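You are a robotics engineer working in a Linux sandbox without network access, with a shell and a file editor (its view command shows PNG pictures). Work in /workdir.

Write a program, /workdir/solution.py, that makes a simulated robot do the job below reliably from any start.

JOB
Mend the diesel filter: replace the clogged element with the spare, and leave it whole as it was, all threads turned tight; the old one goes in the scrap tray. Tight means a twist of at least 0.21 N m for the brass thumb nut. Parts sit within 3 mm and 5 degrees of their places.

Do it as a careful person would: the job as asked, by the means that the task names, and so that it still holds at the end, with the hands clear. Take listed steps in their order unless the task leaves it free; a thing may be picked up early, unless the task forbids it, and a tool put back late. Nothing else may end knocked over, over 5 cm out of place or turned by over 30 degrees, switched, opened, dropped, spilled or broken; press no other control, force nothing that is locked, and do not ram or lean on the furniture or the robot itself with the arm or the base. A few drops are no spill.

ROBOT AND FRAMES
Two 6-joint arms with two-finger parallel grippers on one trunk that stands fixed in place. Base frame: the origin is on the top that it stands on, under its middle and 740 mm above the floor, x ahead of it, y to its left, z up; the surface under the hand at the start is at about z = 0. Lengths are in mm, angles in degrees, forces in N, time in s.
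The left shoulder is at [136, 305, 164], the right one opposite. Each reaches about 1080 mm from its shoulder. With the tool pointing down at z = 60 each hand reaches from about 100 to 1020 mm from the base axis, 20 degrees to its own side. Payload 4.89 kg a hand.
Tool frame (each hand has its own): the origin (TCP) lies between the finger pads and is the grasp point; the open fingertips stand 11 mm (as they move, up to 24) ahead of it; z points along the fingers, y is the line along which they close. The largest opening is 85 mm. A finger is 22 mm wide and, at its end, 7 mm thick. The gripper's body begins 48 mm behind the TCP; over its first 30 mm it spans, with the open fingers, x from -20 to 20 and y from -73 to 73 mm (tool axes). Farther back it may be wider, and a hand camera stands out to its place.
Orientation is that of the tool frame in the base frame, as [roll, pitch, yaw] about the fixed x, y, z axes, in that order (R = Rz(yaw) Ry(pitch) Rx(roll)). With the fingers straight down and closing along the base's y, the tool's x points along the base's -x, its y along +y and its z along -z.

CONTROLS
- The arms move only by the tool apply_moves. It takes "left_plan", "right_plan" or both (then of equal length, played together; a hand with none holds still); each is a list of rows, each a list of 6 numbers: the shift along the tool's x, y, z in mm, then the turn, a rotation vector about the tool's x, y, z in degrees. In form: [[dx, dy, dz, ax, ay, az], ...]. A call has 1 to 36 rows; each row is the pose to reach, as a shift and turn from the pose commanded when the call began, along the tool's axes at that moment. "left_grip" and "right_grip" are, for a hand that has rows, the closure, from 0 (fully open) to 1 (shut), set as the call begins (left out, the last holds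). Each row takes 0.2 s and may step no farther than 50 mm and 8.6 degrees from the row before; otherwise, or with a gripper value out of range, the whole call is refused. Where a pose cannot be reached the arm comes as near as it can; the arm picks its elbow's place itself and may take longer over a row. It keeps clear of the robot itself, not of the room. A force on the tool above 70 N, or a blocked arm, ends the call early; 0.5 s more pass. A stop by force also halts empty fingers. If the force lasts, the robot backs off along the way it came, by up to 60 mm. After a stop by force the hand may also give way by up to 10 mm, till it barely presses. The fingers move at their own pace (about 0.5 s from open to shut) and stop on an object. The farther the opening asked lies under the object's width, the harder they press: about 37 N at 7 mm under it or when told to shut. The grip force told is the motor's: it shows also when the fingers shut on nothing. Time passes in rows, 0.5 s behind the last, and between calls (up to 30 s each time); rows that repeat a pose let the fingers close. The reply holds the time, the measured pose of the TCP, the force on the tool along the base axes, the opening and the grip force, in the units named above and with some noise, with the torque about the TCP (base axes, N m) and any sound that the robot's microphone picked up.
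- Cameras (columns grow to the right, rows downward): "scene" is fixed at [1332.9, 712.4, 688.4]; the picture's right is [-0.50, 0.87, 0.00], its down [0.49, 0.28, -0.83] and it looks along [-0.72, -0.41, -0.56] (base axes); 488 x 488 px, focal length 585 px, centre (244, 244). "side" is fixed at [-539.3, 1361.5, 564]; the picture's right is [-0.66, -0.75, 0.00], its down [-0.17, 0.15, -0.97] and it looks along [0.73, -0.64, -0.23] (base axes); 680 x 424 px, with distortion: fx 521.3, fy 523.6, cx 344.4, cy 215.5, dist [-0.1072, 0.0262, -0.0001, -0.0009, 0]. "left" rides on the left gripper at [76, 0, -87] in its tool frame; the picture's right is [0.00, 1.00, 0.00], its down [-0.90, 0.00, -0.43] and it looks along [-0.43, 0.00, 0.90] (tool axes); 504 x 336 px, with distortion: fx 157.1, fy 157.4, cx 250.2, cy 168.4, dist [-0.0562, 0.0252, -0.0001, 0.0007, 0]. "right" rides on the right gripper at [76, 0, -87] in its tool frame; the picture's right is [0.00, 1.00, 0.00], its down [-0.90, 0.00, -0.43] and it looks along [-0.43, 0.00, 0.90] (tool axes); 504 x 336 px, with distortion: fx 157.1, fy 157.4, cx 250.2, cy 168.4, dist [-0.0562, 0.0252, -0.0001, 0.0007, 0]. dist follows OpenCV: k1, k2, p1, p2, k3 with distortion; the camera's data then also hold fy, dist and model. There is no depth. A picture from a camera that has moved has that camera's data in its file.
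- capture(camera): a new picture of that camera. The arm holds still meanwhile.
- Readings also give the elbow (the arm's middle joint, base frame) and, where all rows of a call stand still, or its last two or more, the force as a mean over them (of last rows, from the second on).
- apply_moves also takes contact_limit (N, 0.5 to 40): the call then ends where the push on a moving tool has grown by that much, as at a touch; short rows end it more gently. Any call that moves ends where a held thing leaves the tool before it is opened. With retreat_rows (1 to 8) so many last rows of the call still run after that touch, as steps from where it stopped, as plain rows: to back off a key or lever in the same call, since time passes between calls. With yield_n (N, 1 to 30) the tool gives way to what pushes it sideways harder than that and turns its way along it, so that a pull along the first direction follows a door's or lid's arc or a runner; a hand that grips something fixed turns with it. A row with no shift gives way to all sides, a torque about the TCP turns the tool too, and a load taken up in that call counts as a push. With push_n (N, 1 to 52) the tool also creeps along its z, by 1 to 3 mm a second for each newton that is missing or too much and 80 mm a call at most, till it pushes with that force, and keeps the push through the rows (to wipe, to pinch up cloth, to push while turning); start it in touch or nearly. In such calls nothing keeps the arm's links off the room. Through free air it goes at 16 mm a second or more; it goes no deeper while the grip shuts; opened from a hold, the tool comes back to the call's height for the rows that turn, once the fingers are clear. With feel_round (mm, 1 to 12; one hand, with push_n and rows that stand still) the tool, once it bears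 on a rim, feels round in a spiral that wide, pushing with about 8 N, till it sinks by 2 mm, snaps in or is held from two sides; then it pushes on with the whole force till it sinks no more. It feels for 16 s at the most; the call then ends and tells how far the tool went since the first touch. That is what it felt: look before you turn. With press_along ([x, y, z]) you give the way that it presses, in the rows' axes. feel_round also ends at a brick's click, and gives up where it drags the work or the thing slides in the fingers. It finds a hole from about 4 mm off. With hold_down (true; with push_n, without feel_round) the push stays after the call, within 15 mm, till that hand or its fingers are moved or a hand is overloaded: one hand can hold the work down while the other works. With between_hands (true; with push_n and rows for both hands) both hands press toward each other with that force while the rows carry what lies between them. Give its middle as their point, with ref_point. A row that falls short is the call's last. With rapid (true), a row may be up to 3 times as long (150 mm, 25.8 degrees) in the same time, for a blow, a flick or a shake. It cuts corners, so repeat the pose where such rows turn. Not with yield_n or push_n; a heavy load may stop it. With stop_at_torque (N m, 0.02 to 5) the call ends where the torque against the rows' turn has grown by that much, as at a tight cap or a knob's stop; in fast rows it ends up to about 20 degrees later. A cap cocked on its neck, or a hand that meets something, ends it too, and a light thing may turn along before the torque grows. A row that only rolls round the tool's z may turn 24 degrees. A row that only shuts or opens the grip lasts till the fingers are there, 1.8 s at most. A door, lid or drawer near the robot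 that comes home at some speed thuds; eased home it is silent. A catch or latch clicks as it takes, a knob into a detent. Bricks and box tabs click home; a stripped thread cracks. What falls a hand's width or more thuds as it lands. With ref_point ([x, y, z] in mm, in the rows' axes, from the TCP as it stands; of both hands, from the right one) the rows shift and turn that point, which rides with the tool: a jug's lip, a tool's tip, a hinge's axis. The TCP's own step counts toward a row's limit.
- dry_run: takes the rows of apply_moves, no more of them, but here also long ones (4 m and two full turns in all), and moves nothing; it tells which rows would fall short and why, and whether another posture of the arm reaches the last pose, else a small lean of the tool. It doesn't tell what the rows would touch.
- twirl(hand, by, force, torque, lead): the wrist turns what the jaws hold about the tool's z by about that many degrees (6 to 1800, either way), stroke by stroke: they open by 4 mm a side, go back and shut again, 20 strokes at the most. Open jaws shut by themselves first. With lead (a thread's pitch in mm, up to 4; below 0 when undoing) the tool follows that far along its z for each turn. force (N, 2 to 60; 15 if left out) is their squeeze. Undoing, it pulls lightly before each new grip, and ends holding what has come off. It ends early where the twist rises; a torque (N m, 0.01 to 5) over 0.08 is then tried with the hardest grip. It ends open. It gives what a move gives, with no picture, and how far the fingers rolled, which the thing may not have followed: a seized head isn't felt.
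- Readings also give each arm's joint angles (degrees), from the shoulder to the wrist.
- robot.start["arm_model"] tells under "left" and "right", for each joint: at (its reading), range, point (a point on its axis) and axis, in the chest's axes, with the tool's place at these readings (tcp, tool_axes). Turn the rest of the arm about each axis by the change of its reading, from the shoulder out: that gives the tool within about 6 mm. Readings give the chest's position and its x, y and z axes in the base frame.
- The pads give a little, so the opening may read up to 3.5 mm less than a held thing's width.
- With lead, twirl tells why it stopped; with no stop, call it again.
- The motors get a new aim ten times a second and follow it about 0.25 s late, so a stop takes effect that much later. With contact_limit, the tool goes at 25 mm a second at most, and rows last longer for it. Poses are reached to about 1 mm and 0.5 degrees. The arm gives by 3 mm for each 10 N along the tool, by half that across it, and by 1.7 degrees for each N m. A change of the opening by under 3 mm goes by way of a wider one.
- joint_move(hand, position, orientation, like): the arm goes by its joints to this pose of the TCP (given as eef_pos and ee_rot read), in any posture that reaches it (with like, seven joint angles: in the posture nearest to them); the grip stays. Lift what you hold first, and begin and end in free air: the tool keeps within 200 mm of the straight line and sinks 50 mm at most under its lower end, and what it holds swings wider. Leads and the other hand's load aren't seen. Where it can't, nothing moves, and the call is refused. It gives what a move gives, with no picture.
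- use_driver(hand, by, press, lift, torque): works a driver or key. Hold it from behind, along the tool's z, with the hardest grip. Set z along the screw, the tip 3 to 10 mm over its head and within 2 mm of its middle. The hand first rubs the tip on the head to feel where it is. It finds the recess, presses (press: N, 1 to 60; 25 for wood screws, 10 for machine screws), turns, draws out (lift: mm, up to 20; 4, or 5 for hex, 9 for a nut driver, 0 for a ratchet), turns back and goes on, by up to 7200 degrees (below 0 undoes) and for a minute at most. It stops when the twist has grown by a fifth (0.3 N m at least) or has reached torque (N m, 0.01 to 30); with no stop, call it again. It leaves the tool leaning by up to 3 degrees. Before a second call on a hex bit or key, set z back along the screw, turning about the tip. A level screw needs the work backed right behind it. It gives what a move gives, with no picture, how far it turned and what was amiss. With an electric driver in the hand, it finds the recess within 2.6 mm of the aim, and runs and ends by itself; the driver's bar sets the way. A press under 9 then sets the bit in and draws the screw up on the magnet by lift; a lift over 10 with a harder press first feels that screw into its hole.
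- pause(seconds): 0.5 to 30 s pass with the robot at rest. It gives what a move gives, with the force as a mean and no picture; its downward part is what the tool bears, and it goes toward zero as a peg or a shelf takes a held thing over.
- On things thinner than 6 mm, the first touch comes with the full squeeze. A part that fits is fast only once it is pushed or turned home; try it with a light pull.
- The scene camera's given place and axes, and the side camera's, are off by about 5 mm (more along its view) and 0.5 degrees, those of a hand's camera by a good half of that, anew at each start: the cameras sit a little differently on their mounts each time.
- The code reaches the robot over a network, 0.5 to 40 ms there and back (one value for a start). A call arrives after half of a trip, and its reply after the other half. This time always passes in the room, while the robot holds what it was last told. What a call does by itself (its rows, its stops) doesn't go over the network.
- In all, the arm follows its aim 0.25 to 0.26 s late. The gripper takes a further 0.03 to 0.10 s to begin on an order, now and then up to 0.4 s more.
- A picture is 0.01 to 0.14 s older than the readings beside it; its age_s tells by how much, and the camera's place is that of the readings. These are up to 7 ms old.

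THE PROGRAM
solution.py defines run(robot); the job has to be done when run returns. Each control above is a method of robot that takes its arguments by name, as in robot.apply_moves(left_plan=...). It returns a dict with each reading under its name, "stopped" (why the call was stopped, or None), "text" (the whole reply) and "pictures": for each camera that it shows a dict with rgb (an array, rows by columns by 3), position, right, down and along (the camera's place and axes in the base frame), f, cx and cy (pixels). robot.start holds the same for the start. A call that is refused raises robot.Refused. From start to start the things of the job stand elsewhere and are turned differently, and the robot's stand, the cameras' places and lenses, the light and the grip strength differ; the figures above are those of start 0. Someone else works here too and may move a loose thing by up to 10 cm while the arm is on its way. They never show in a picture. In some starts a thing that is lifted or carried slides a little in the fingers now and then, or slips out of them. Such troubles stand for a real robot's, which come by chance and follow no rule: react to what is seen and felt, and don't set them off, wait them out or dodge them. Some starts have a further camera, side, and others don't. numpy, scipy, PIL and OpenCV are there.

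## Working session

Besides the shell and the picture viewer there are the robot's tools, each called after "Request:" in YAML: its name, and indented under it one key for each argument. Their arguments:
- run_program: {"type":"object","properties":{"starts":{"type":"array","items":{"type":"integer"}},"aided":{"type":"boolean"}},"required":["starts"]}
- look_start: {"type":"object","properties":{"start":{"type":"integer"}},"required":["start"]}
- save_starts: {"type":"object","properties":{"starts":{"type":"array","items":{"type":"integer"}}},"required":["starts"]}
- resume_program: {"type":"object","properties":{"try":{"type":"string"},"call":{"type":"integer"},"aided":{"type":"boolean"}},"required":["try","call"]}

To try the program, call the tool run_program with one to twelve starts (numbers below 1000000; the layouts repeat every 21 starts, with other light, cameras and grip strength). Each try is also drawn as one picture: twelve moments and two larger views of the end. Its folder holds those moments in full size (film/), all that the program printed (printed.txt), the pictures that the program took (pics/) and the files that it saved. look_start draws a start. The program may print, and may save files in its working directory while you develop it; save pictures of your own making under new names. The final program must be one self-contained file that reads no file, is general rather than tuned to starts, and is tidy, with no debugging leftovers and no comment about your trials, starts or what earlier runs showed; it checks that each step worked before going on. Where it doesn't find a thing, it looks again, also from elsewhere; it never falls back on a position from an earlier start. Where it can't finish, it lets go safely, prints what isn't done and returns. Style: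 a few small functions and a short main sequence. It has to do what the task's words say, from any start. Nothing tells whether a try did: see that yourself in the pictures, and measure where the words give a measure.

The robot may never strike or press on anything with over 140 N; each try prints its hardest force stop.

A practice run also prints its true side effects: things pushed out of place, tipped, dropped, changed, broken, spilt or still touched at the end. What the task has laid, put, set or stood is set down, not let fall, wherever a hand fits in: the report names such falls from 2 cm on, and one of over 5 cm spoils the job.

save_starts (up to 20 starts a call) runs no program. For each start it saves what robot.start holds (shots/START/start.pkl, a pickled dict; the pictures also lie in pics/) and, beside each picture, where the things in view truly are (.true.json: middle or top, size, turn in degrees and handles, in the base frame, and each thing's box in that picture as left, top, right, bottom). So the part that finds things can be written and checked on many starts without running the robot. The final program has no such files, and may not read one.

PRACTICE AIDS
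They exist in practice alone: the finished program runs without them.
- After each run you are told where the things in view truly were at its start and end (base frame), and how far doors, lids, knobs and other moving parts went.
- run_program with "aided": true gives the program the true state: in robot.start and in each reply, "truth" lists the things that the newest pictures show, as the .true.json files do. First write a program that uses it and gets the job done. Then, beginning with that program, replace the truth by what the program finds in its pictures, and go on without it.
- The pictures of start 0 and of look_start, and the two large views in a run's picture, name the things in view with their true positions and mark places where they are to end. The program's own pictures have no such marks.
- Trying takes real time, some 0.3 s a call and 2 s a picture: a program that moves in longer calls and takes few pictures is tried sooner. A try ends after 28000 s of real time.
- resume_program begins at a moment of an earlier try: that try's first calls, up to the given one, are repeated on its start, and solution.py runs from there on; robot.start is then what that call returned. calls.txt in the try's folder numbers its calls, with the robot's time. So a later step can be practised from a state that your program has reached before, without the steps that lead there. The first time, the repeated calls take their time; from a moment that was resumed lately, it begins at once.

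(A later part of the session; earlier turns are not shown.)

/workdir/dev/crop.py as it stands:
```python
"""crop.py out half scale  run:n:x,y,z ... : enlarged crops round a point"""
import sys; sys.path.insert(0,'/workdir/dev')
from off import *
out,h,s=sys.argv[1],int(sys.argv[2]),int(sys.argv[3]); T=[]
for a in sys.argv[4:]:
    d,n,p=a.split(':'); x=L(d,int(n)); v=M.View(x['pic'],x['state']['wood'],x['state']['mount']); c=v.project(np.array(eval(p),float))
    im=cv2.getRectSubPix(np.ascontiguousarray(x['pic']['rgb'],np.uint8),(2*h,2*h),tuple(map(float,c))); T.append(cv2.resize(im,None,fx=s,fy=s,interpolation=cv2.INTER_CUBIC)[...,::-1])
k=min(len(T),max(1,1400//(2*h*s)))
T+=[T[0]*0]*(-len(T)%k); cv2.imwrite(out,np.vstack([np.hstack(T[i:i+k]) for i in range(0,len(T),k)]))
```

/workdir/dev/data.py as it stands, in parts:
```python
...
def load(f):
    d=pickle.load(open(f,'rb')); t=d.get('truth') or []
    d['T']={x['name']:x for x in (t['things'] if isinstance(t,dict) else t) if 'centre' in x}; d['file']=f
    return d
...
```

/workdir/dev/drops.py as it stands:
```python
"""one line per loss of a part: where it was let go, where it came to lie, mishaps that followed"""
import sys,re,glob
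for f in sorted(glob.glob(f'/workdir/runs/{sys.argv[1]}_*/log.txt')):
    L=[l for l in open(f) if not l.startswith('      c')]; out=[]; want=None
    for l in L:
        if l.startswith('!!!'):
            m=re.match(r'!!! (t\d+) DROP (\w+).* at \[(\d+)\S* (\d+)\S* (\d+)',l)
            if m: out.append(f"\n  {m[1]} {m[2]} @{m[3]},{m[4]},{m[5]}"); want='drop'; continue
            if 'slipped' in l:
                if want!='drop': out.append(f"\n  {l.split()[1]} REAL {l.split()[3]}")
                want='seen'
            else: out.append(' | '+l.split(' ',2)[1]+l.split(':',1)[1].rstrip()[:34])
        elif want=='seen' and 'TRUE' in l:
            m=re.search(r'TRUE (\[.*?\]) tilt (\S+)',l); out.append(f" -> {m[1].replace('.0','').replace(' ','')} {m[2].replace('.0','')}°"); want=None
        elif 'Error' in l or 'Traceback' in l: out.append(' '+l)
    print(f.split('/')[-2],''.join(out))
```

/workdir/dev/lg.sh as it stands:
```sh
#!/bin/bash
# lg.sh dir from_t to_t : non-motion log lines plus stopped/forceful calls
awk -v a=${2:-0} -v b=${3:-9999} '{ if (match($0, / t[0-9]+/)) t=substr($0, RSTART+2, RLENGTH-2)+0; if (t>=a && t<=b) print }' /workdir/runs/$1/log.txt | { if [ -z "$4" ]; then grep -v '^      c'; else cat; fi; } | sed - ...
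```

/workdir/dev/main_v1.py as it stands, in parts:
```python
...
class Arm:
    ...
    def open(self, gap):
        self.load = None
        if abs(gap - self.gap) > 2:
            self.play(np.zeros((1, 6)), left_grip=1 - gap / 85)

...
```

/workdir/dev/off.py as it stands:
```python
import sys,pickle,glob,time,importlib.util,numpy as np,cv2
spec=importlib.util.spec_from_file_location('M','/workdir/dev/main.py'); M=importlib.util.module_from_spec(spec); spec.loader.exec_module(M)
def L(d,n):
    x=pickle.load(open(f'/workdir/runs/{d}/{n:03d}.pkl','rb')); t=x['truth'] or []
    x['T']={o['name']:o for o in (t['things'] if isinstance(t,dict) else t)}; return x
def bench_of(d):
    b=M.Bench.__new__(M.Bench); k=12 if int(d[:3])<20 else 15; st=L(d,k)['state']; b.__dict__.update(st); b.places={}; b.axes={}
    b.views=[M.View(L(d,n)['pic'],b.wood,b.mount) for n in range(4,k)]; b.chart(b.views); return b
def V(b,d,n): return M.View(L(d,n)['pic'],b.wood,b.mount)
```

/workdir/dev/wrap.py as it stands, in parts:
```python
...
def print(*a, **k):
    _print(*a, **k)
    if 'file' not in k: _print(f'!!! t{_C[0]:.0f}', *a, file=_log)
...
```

```bash
cd /workdir; dev/lg.sh 020_start47 232 295 | cut -c1-150; echo; dev/lg.sh 020_start57 609 890 | cut -c1-150;  dev/lg.sh 020_start57 1130 1146 all | cut -c1-200
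```

```text
!!! t232 DROP pressure ring at [782.6 331.5 154.9] [0 0.1]
!!! t235 put_aside pressure ring: it slipped out of the fingers
33 t245 search pressure -> (0.06 [729 43.6 17.1] [-1 0.3 0]) TRUE [914, 472, 16] tilt 90
36 t251 search pressure -> (0.11 [913.7 471.2 17.1] [-0.7 0.7 0]) TRUE [914, 472, 16] tilt 90
39 t257 search pressure -> (0.07 [913.3 473.3 17.1] [-0.5 0.9 -0])
42 t264 search pressure -> (0.07 [298.9 419.6 17.1] [0.4 0.9 -0]) TRUE [914, 472, 16] tilt 90
!!! t264 put_aside pressure ring: it is nowhere to be seen
45 t271 search pressure -> (0.05 [728.7 43.4 17.1] [-1 0.3 0]) TRUE [914, 472, 16] tilt 90
48 t278 search pressure -> (0.10 [914.3 471.2 17.1] [-0.7 0.7 0]) TRUE [914, 472, 16] tilt 90
51 t286 search pressure -> (0.05 [912.9 473 17.1] [-0.5 0.9 -0])
54 t292 search pressure -> (0.07 [295.3 421.3 17.1] [0.3 1 -0]) TRUE [914, 472, 16] tilt 90
!!! t292 put_aside pressure ring: it is nowhere to be seen

!!! t609 DROP thumb nut at [743.7 325.5 96.5] [-30 0.1]
!!! t612 screw_down thumb nut: it slipped out of the fingers
101 t622 search thumb -> (0.10 [733.3 317.3 19.7] [0 1 0]) TRUE [737, 349, 20] tilt 90
104 t628 search thumb -> (0.20 [735 349.5 19.7] [1 -0.1 0]) TRUE [737, 349, 20] tilt 90
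107 t635 search thumb -> (0.15 [773.1 320.4 15.7] [-0 1 -0]) TRUE [737, 349, 20] tilt 90
107 t635 propped_pose thumb -> (0.22 [784.5 320.6 20.1] [-0 -1 0]) TRUE [737, 349, 20] tilt 90
110 t642 search thumb -> (0.22 [783.6 319.6 15.7] [0 1 -0]) TRUE [737, 349, 20] tilt 90
113 t648 search thumb -> (0.30 [734.5 349.2 19.7] [-1 0.1 -0]) TRUE [737, 349, 20] tilt 90
113 t648 propped_pose thumb -> (0.25 [734.8 349.1 20.4] [1 -0.1 0]) TRUE [737, 349, 20] tilt 90
116 t658 search thumb -> (0.17 [735.2 348.7 19.7] [-1 0.1 -0]) TRUE [737, 349, 20] tilt 90
119 t664 search thumb -> (0.24 [735.3 348.9 19.7] [1 -0.1 0]) TRUE [737, 349, 20] tilt 90
119 t664 propped_pose thumb -> (0.23 [735.4 348.8 24.2] [1 -0.1 -0]) TRUE [737, 349, 20] tilt 90
119 t664 spot thumb -> ([734.5 349.2 19.7] [-1 0.1 -0]) TRUE [737, 349, 20] tilt 90
119 t664 best_heading thumb -> (-5.93 40)
121 t680 search thumb -> (0.39 [735.7 348.8 19.7] [-1 0.1 -0]) TRUE [737, 349, 20] tilt 90
124 t688 search thumb -> (0.15 [774.3 320.2 15.7] [-0 1 -0]) TRUE [737, 349, 20] tilt 90
127 t694 search thumb -> (0.27 [734.6 349 19.7] [-1 0.1 -0]) TRUE [737, 349, 20] tilt 90
127 t694 propped_pose thumb -> (0.22 [735.3 348.6 23.8] [-1 0.1 0]) TRUE [737, 349, 20] tilt 90
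130 t700 search thumb -> (0.19 [735 349.3 19.7] [-1 0.1 -0]) TRUE [737, 349, 20] tilt 90
133 t706 search thumb -> (0.12 [773.4 320.6 15.7] [-0 1 -0]) TRUE [737, 349, 20] tilt 90
133 t706 propped_pose thumb -> (0.14 [774.1 318.5 17.4] [0.1 -1 0.2]) TRUE [737, 349, 20] tilt 90
136 t713 search thumb -> (0.16 [786.9 321.4 15.7] [-0.1 1 -0]) TRUE [737, 349, 20] tilt 90
139 t719 search thumb -> (0.25 [734.8 349.2 19.7] [1 -0.1 0]) TRUE [737, 349, 20] tilt 90
139 t719 propped_pose thumb -> (0.30 [735.7 348.8 22.7] [-0.8 -0 0.6]) TRUE [737, 349, 20] tilt 90
142 t728 search thumb -> (0.19 [735.1 349.7 19.7] [-1 0.1 -0]) TRUE [737, 349, 20] tilt 90
145 t735 search thumb -> (0.14 [773.4 320.5 15.7] [0 1 -0]) TRUE [737, 349, 20] tilt 90
145 t735 propped_pose thumb -> (0.21 [785 321 20.1] [-0 1 -0]) TRUE [737, 349, 20] tilt 90
145 t735 spot thumb -> ([735.7 348.8 22.7] [-0.8 -0 0.6]) TRUE [737, 349, 20] tilt 90
145 t735 best_heading thumb -> (1.89 25)
147 t751 search thumb -> (0.42 [735.6 348.9 19.7] [-1 0.1 -0]) TRUE [737, 349, 20] tilt 90
150 t758 search thumb -> (0.10 [769.8 321.2 15.7] [0.1 1 0]) TRUE [737, 349, 20] tilt 90
153 t764 search thumb -> (0.19 [735 349 19.7] [-1 0.1 -0]) TRUE [737, 349, 20] tilt 90
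156 t772 search thumb -> (0.17 [773.5 319.9 15.7] [0.1 1 0]) TRUE [737, 349, 20] tilt 90
156 t772 propped_pose thumb -> (0.14 [773.7 318.5 15.3] [-0.1 1 -0.2]) TRUE [737, 349, 20] tilt 90
159 t778 search thumb -> (0.15 [787.1 321.4 15.7] [-0.3 1 -0]) TRUE [737, 349, 20] tilt 90
162 t784 search thumb -> (0.25 [734.6 348.9 19.7] [-1 0.1 -0]) TRUE [737, 349, 20] tilt 90
162 t784 propped_pose thumb -> (0.25 [737.4 349.1 15.7] [-0.5 0 0.9]) TRUE [737, 349, 20] tilt 90
165 t794 search thumb -> (0.17 [735.7 348.7 19.7] [-1 0.1 -0]) TRUE [737, 349, 20] tilt 90
168 t800 search thumb -> (0.19 [784.7 320.5 15.7] [-0 1 -0]) TRUE [737, 349, 20] tilt 90
168 t800 propped_pose thumb -> (0.21 [780 317.5 10.7] [0.2 -1 0.2]) TRUE [737, 349, 20] tilt 90
168 t800 spot thumb -> ([734.6 348.9 19.7] [-1 0.1 -0]) TRUE [737, 349, 20] tilt 90
168 t800 best_heading thumb -> (-5.56 40)
170 t817 search thumb -> (0.40 [736 348.5 19.7] [-1 0.1 -0]) TRUE [737, 349, 20] tilt 90
173 t824 search thumb -> (0.22 [778.2 319.9 15.7] [0 1 -0]) TRUE [737, 349, 20] tilt 90
176 t830 search thumb -> (0.22 [734.6 349.3 19.7] [-1 0.1 -0]) TRUE [737, 349, 20] tilt 90
176 t830 propped_pose thumb -> (0.24 [734.7 349.3 19.2] [-1 0.1 -0.1]) TRUE [737, 349, 20] tilt 90
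179 t837 search thumb -> (0.21 [735.3 349.1 19.7] [1 -0.1 0]) TRUE [737, 349, 20] tilt 90
182 t843 search thumb -> (0.28 [777.7 319.8 15.7] [0 1 -0]) TRUE [737, 349, 20] tilt 90
182 t843 propped_pose thumb -> (0.20 [774.8 319.6 20] [-0.1 1 -0.1]) TRUE [737, 349, 20] tilt 90
185 t849 search thumb -> (0.16 [788.1 321.2 15.7] [-0.1 1 -0]) TRUE [737, 349, 20] tilt 90
188 t857 search thumb -> (0.33 [734.5 349.1 19.7] [-1 0.1 -0]) TRUE [737, 349, 20] tilt 90
188 t857 propped_pose thumb -> (0.28 [738.1 349 17.8] [-0.5 -0 0.9]) TRUE [737, 349, 20] tilt 90
191 t865 search thumb -> (0.19 [735.7 349.2 19.7] [-1 0.1 -0]) TRUE [737, 349, 20] tilt 90
194 t872 search thumb -> (0.13 [771.5 320.4 15.7] [-0 1 -0]) TRUE [737, 349, 20] tilt 90
194 t872 propped_pose thumb -> (0.25 [777.6 318.6 15.3] [0.1 -1 0.2]) TRUE [737, 349, 20] tilt 90
194 t872 spot thumb -> ([734.5 349.1 19.7] [-1 0.1 -0]) TRUE [737, 349, 20] tilt 90
194 t872 best_heading thumb -> (-5.89 40)
!!! t883 screw_down thumb nut: it is not where it seems to be
196 t888 search thumb -> (0.38 [736.5 348.3 19.7] [-1 0.1 -0]) TRUE [737, 349, 20] tilt 90
c1002 t1130.4 n6 [0 0 0 0 0 119.9]  at [454.2 369.9 319.7] F[-0.7 0.1 0] Tz -0.03 gap 85.1/0.1  
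276 t1130 search thumb -> (0.18 [735.3 348.8 19.7] [-1 0.1 -0]) TRUE [737, 349, 20] tilt 90
c1004 t1133.1 n7 [65.2 275.4 80 -0 -0 0]  at [736.5 349.1 239.8] F[0.2 0.2 1] Tz -0.02 gap 85.1/0.1  
c1005 t1133.8 n1 [0 0 0 0 0 7.4]  at [736.4 349.4 239.4] F[-0.3 0.5 0.7] Tz 0.02 gap 85.1/0  
c1007 t1135.5 n6 [0 0 0 0 0 -120.2]  at [736.1 349.9 239.5] F[-0.6 -0.3 0.4] Tz -0.05 gap 85.1/0.1  
c1009 t1137.2 n6 [0 0 0 0 0 -119.7]  at [736.3 349.7 239.7] F[-0.4 -0.8 0.2] Tz 0 gap 85.1/0  
279 t1137 search thumb -> (0.26 [779.2 319.9 15.7] [0.1 1 -0]) TRUE [737, 349, 20] tilt 90
279 t1137 propped_pose thumb -> (0.22 [785.9 320.5 15.4] [-0 1 -0]) TRUE [737, 349, 20] tilt 90
279 t1137 spot thumb -> ([779.2 319.9 15.7] [0.1 1 -0]) TRUE [737, 349, 20] tilt 90
279 t1137 best_heading thumb -> (86.48 -35)
c1011 t1139.5 n1 [0 0 0 0 0 0] {g0.37} at [736.3 349.6 239.7] F[0.3 0 0] Tz -0.03 gap 53/0.1  
c1012 t1141 n5 [41.4 -25.2 0 0 -0 38.6]  at [780.2 329.9 239.1] F[-1.2 0.1 0.5] Tz -0.03 gap 53/0.1  
c1013 t1142.5 n5 [-0 0 -0 0 35 -0]  at [780.5 330.3 240.3] F[0.4 -0.4 -0.2] Tz 0.03 gap 53/0.1  
c1014 t1143.7 n3 [-72.3 0 103.2 -0 0 -0]  at [781.9 330.5 138.9] F[-0.3 0.3 1.9] Tz 0.02 gap 53/0 STOP 3 (left hand): the force on the tool passed its limit at 70  
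!!! t1144 screw_down thumb nut: STOP 3 (left hand): the force on the tool passed its limit at 70 N (the readings are from after the stop); the commanded pose is now the m
c1015 t1144.7 n1 [0 0 0 0 0 0] {g0.11} at [781.8 330.4 138.4] F[0.1 0.2 -0.6] Tz -0.01 gap 75/0.1  
c1016 t1145.4 n1 [23.7 -0.1 -33.5 -0.1 -0 -0.1]  at [782 330.2 180] F[-0.1 -0.4 1.9] Tz -0.02 gap 75/0.1  
c1017 t1146.3 n1 [0 0 0 0 0 0] {left_grip: 0} at [782.1 330.1 178.9] F[-0.5 -0.2 0.2] Tz 0.01 gap 85.1/0.2  
```

```bash
cd /workdir; python dev/crop.py /tmp/c.png 28 8 020_start47:34:914,472,16 020_start47:35:914,472,16 020_start47:36:914,472,16 020_start57:117:737,349,20 020_start57:118:737,349,20 020_start57:120:737,349,20  020_start46:27:326,358,16 020_start46:28:326,358,16 020_start46:31:326,358,16
```

```text
(no output)
```

View /tmp/c.png

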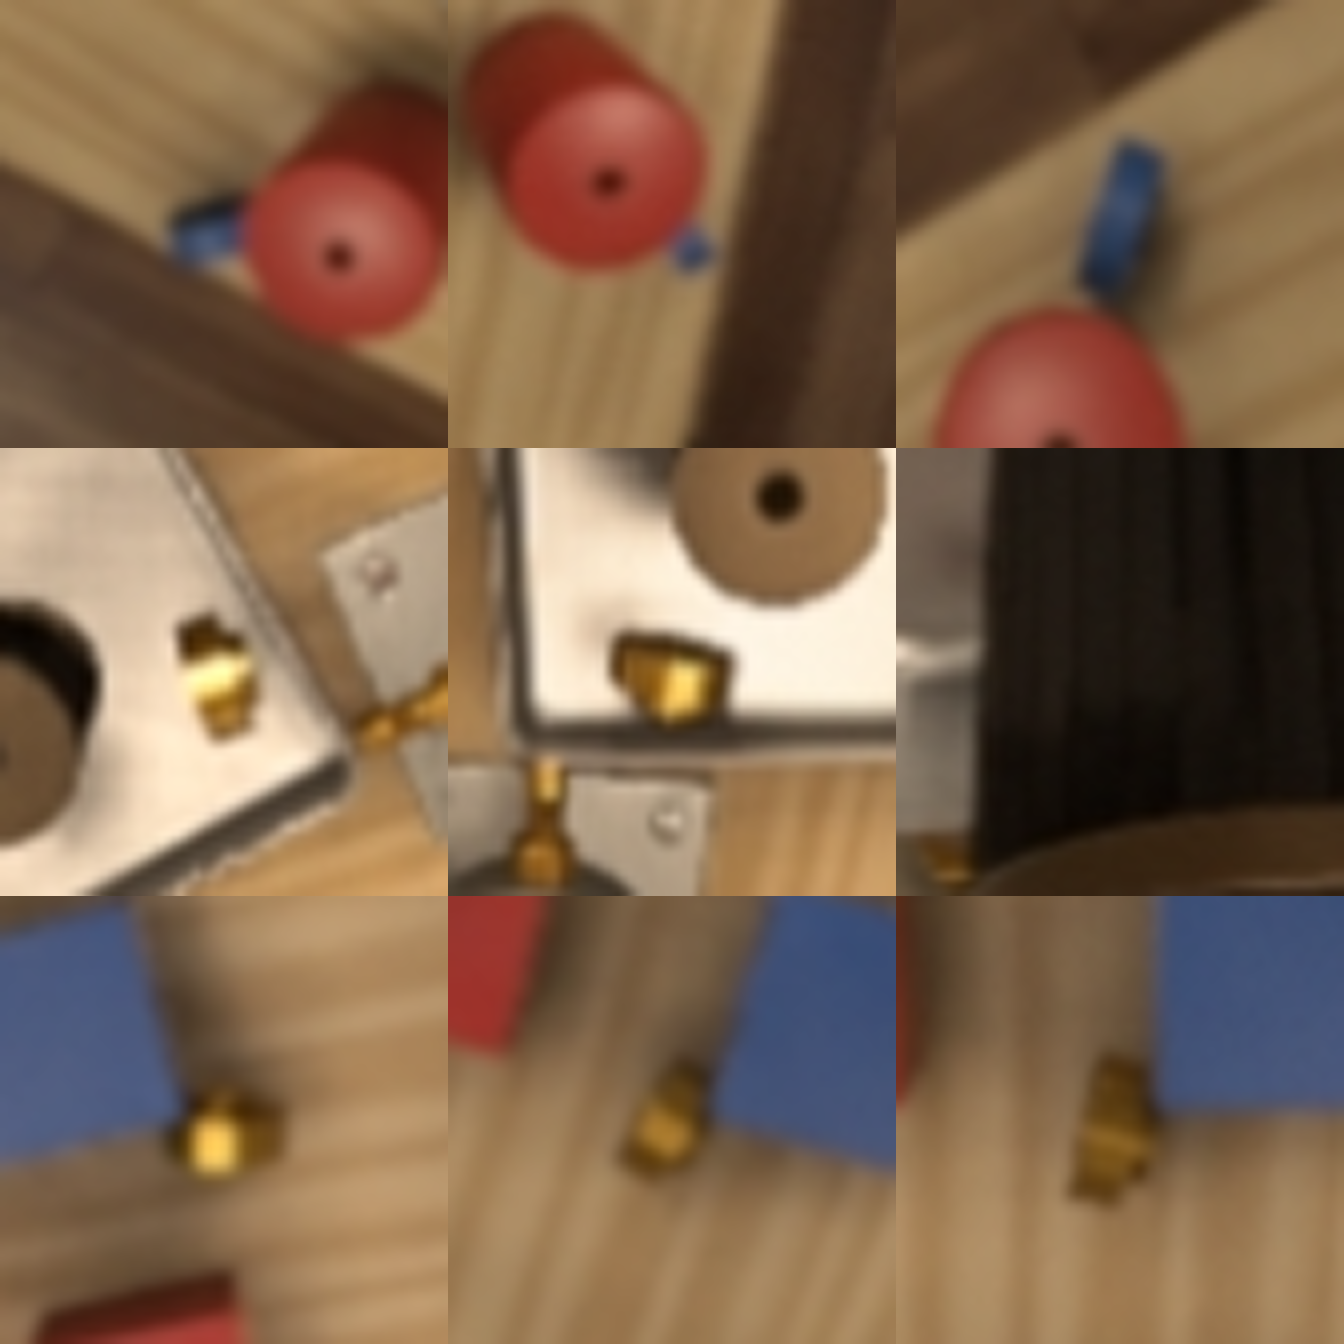

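```bash
cd /workdir; for r in 009 010 011 012 013 014 016 017 018 019 020; do python dev/drops.py $r 2>/dev/null | awk '/^0/{s=$1} /REAL/{print s, $0}' | cut -c1-150; done; ls runs | cut -c1-3 | uniq -c | tr '\n' ' '
```

```text
014_start0   t276 REAL pressure -> [829,309,115] 90° | t284 the arm fell short | t296 something is in the hand's way | t326 something is in the hand's
014_start1   t142 REAL cover: -> [477,268,41] 0°
014_start1   t307 REAL cover: -> [523,357,30] 90° | t312 the arm fell short | t318 the arm fell short | t324 the arm fell short | t330 the arm fell sh
014_start9   t177 REAL clogged -> [830,320,67] 0° | t274 it is not on its seat | t464 it has gone tight above its seat | t480 it has gone tight above 
016_start16   t622 REAL thumb -> [757,299,8] 3° | t683 it is not where it seems to be | t735 it is not where it seems to be | t788 it is not where it 
017_start5   t114 REAL thumb -> [704,346,8] 0°
017_start5   t214 REAL pressure -> [601,295,6] 0°
017_start5   t435 REAL thumb -> [527,279,8] 0°
018_start22   t323 REAL spare -> [832,462,32] 0°
018_start23   t193 REAL thumb -> [731,306,8] 0°
018_start24   t222 REAL cover: -> [826,319,90] 14°
018_start27   t175 REAL thumb -> [498,280,8] 0°
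018_start29   t249 REAL cover: -> [459,296,41] 0°
018_start32   t198 REAL thumb -> [487,288,8] 0°
018_start32   t302 REAL pressure -> [392,332,6] 0°
018_start32   t336 REAL pressure -> [388,337,6] 0°
018_start32   t374 REAL pressure -> [390,335,6] 0°
019_start33   t421 REAL thumb -> [479,284,8] 0°
019_start34   t214 REAL pressure -> [781,388,6] 0°
019_start39   t192 REAL thumb -> [478,404,8] 180°
019_start39   t451 REAL spare
019_start39   t558 REAL cover: | t599 it is nowhere to be seen | t633 it is nowhere to be seen | t675 it is nowhere to be seen | t724 it is nowhere to
019_start41   t152 REAL thumb -> [463,301,8] 0°
019_start44   t331 REAL pressure -> [390,322,6] 0°
020_start45   t669 REAL spare -> [943,327,22] 90° | t698 the fingers have met something on | t730 the fingers have met something on | t761 the fingers
020_start47   t193 REAL cover: -> [830,320,91] 8°
      1 003       1 004       1 005       1 006       1 007       1 008       1 009       1 010      12 011       4 012       1 013       8 014       1 015       4 016       8 017      12 018      12 019      10 020 
```

```bash
cd /workdir; python - <<'E'
import pickle,numpy as np
s=pickle.load(open('shots/0/start.pkl','rb'))
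m=s['arm_model']['left']; print({k:(np.round(v,1).tolist() if not isinstance(v,str) else v) for k,v in m.items()})
import json,glob
t=json.load(open(glob.glob('shots/0/pics/*scene.true.json')[0]))
for o in (t['things'] if isinstance(t,dict) else t): print(o)
E
```

```text
Traceback (most recent call last):
  File "<stdin>", line 3, in <module>
numpy._core._exceptions._UFuncOutputCastingError: Cannot cast ufunc 'multiply' output from dtype('float64') to dtype('bool') with casting rule 'same_kind'
```

```bash
cd /workdir; ls runs/020_start45 | head -5; ls runs/020_start45/pics | head -3; ls runs/020_start45 | grep -v pkl; ls shots | tr '\n' ' '
```

```text
001.pkl
002.pkl
003.pkl
004.pkl
005.pkl
000_left.json
000_left.png
000_right.json
calls.txt
film
film.png
log.txt
pics
printed.txt
solution.py
0 1 10 11 12 13 14 15 16 17 18 19 2 20 3 4 5 6 7 8 9 
```

```bash
cd /workdir; python - <<'E'
import pickle,numpy as np
s=pickle.load(open('shots/0/start.pkl','rb'))
m=s['arm_model']['left']; print(m['range'], m['at'])
import json,glob
t=json.load(open(glob.glob('shots/0/pics/*scene.true.json')[0]))
for o in (t['things'] if isinstance(t,dict) else t): print({k:v for k,v in o.items() if k!='box'})
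print()
for n in range(21):
    t=json.load(open(glob.glob(f'shots/{n}/pics/*scene.true.json')[0])); T={o['name']:o for o in (t['things'] if isinstance(t,dict) else t)}
    print(n,*[f"{k[:5]}{T[k].get('centre',T[k].get('top'))[:2]}/{T[k].get('turn')}" for k in T if k in('spare','scrap tray')])
E
```

```text
[[-170.0, 170.0], [-95.0, 112.0], [0.0, 0.0], [2.0, 164.0], [-66.0, 273.0], [-170.0, 170.0], [-175.0, 175.0]] [-33.49, -12.4, 0.0, 91.79, 79.37, 90.0, -33.49]
{'name': 'spare', 'centre': [940.0, 355.0, 32.0], 'size': [44.0, 44.0, 64.0], 'yaw': 54.0, 'tilt': 0, 'foot_top_z': [0.0, 64.0]}
{'name': 'filter cover', 'centre': [830.0, 320.0, 76.0], 'size': [59.0, 59.0, 81.0], 'yaw': -180.0, 'tilt': 0, 'foot_top_z': [35.0, 116.0]}
{'name': 'brass thumb nut', 'centre': [830.0, 320.0, 124.0], 'size': [32.0, 32.0, 15.0], 'yaw': -180.0, 'tilt': 0, 'foot_top_z': [116.0, 131.0]}
{'name': 'scrap tray', 'top': [694.0, 372.0, 4.0], 'size': [116.0, 116.0], 'yaw': -7.0}
{'name': 'model boat leaflet', 'centre': [469.0, -20.0, 133.0], 'size': [420.0, 193.0, 265.0], 'yaw': -90.0, 'tilt': 0, 'foot_top_z': [0.0, 265.0]}
{'name': 'cabin roof', 'centre': [322.0, -20.0, 21.0], 'size': [245.0, 58.0, 17.0], 'yaw': -90.0, 'tilt': 0, 'foot_top_z': [12.0, 29.0]}
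{'name': 'model hull', 'centre': [205.0, -20.0, 26.0], 'size': [420.0, 100.0, 51.0], 'yaw': -90.0, 'tilt': 0, 'foot_top_z': [0.0, 51.0]}
{'name': 'red cabin', 'centre': [290.0, 280.0, 21.0], 'size': [70.0, 56.0, 42.0], 'yaw': -90.0, 'tilt': 0, 'foot_top_z': [0.0, 42.0]}
{'name': 'blue cabin', 'centre': [290.0, 390.0, 17.0], 'size': [50.0, 56.0, 34.0], 'yaw': -90.0, 'tilt': 0, 'foot_top_z': [0.0, 34.0]}

0 spare[940.0, 355.0]/None scrap[694.0, 372.0]/None
1 spare[769.0, 415.0]/None scrap[639.0, 328.0]/None
2 spare[827.0, 450.0]/None scrap[619.0, 379.0]/None
3 spare[947.0, 318.0]/None scrap[626.0, 345.0]/None
4 spare[947.0, 404.0]/None scrap[661.0, 384.0]/None
5 spare[992.0, 305.0]/None scrap[633.0, 409.0]/None
6 spare[883.0, 428.0]/None scrap[653.0, 380.0]/None
7 spare[951.0, 391.0]/None scrap[634.0, 333.0]/None
8 spare[1022.0, 339.0]/None scrap[624.0, 331.0]/None
9 spare[954.0, 388.0]/None scrap[653.0, 360.0]/None
10 spare[1024.0, 336.0]/None scrap[615.0, 350.0]/None
11 spare[969.0, 344.0]/None scrap[642.0, 354.0]/None
12 spare[990.0, 375.0]/None scrap[620.0, 378.0]/None
13 spare[1025.0, 357.0]/None scrap[623.0, 355.0]/None
14 spare[894.0, 406.0]/None scrap[671.0, 380.0]/None
15 spare[859.0, 431.0]/None scrap[686.0, 367.0]/None
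16 spare[912.0, 416.0]/None scrap[673.0, 383.0]/None
17 spare[953.0, 277.0]/None scrap[680.0, 366.0]/None
18 spare[842.0, 442.0]/None scrap[625.0, 338.0]/None
19 spare[908.0, 428.0]/None scrap[676.0, 387.0]/None
20 spare[996.0, 389.0]/None scrap[613.0, 348.0]/None
```

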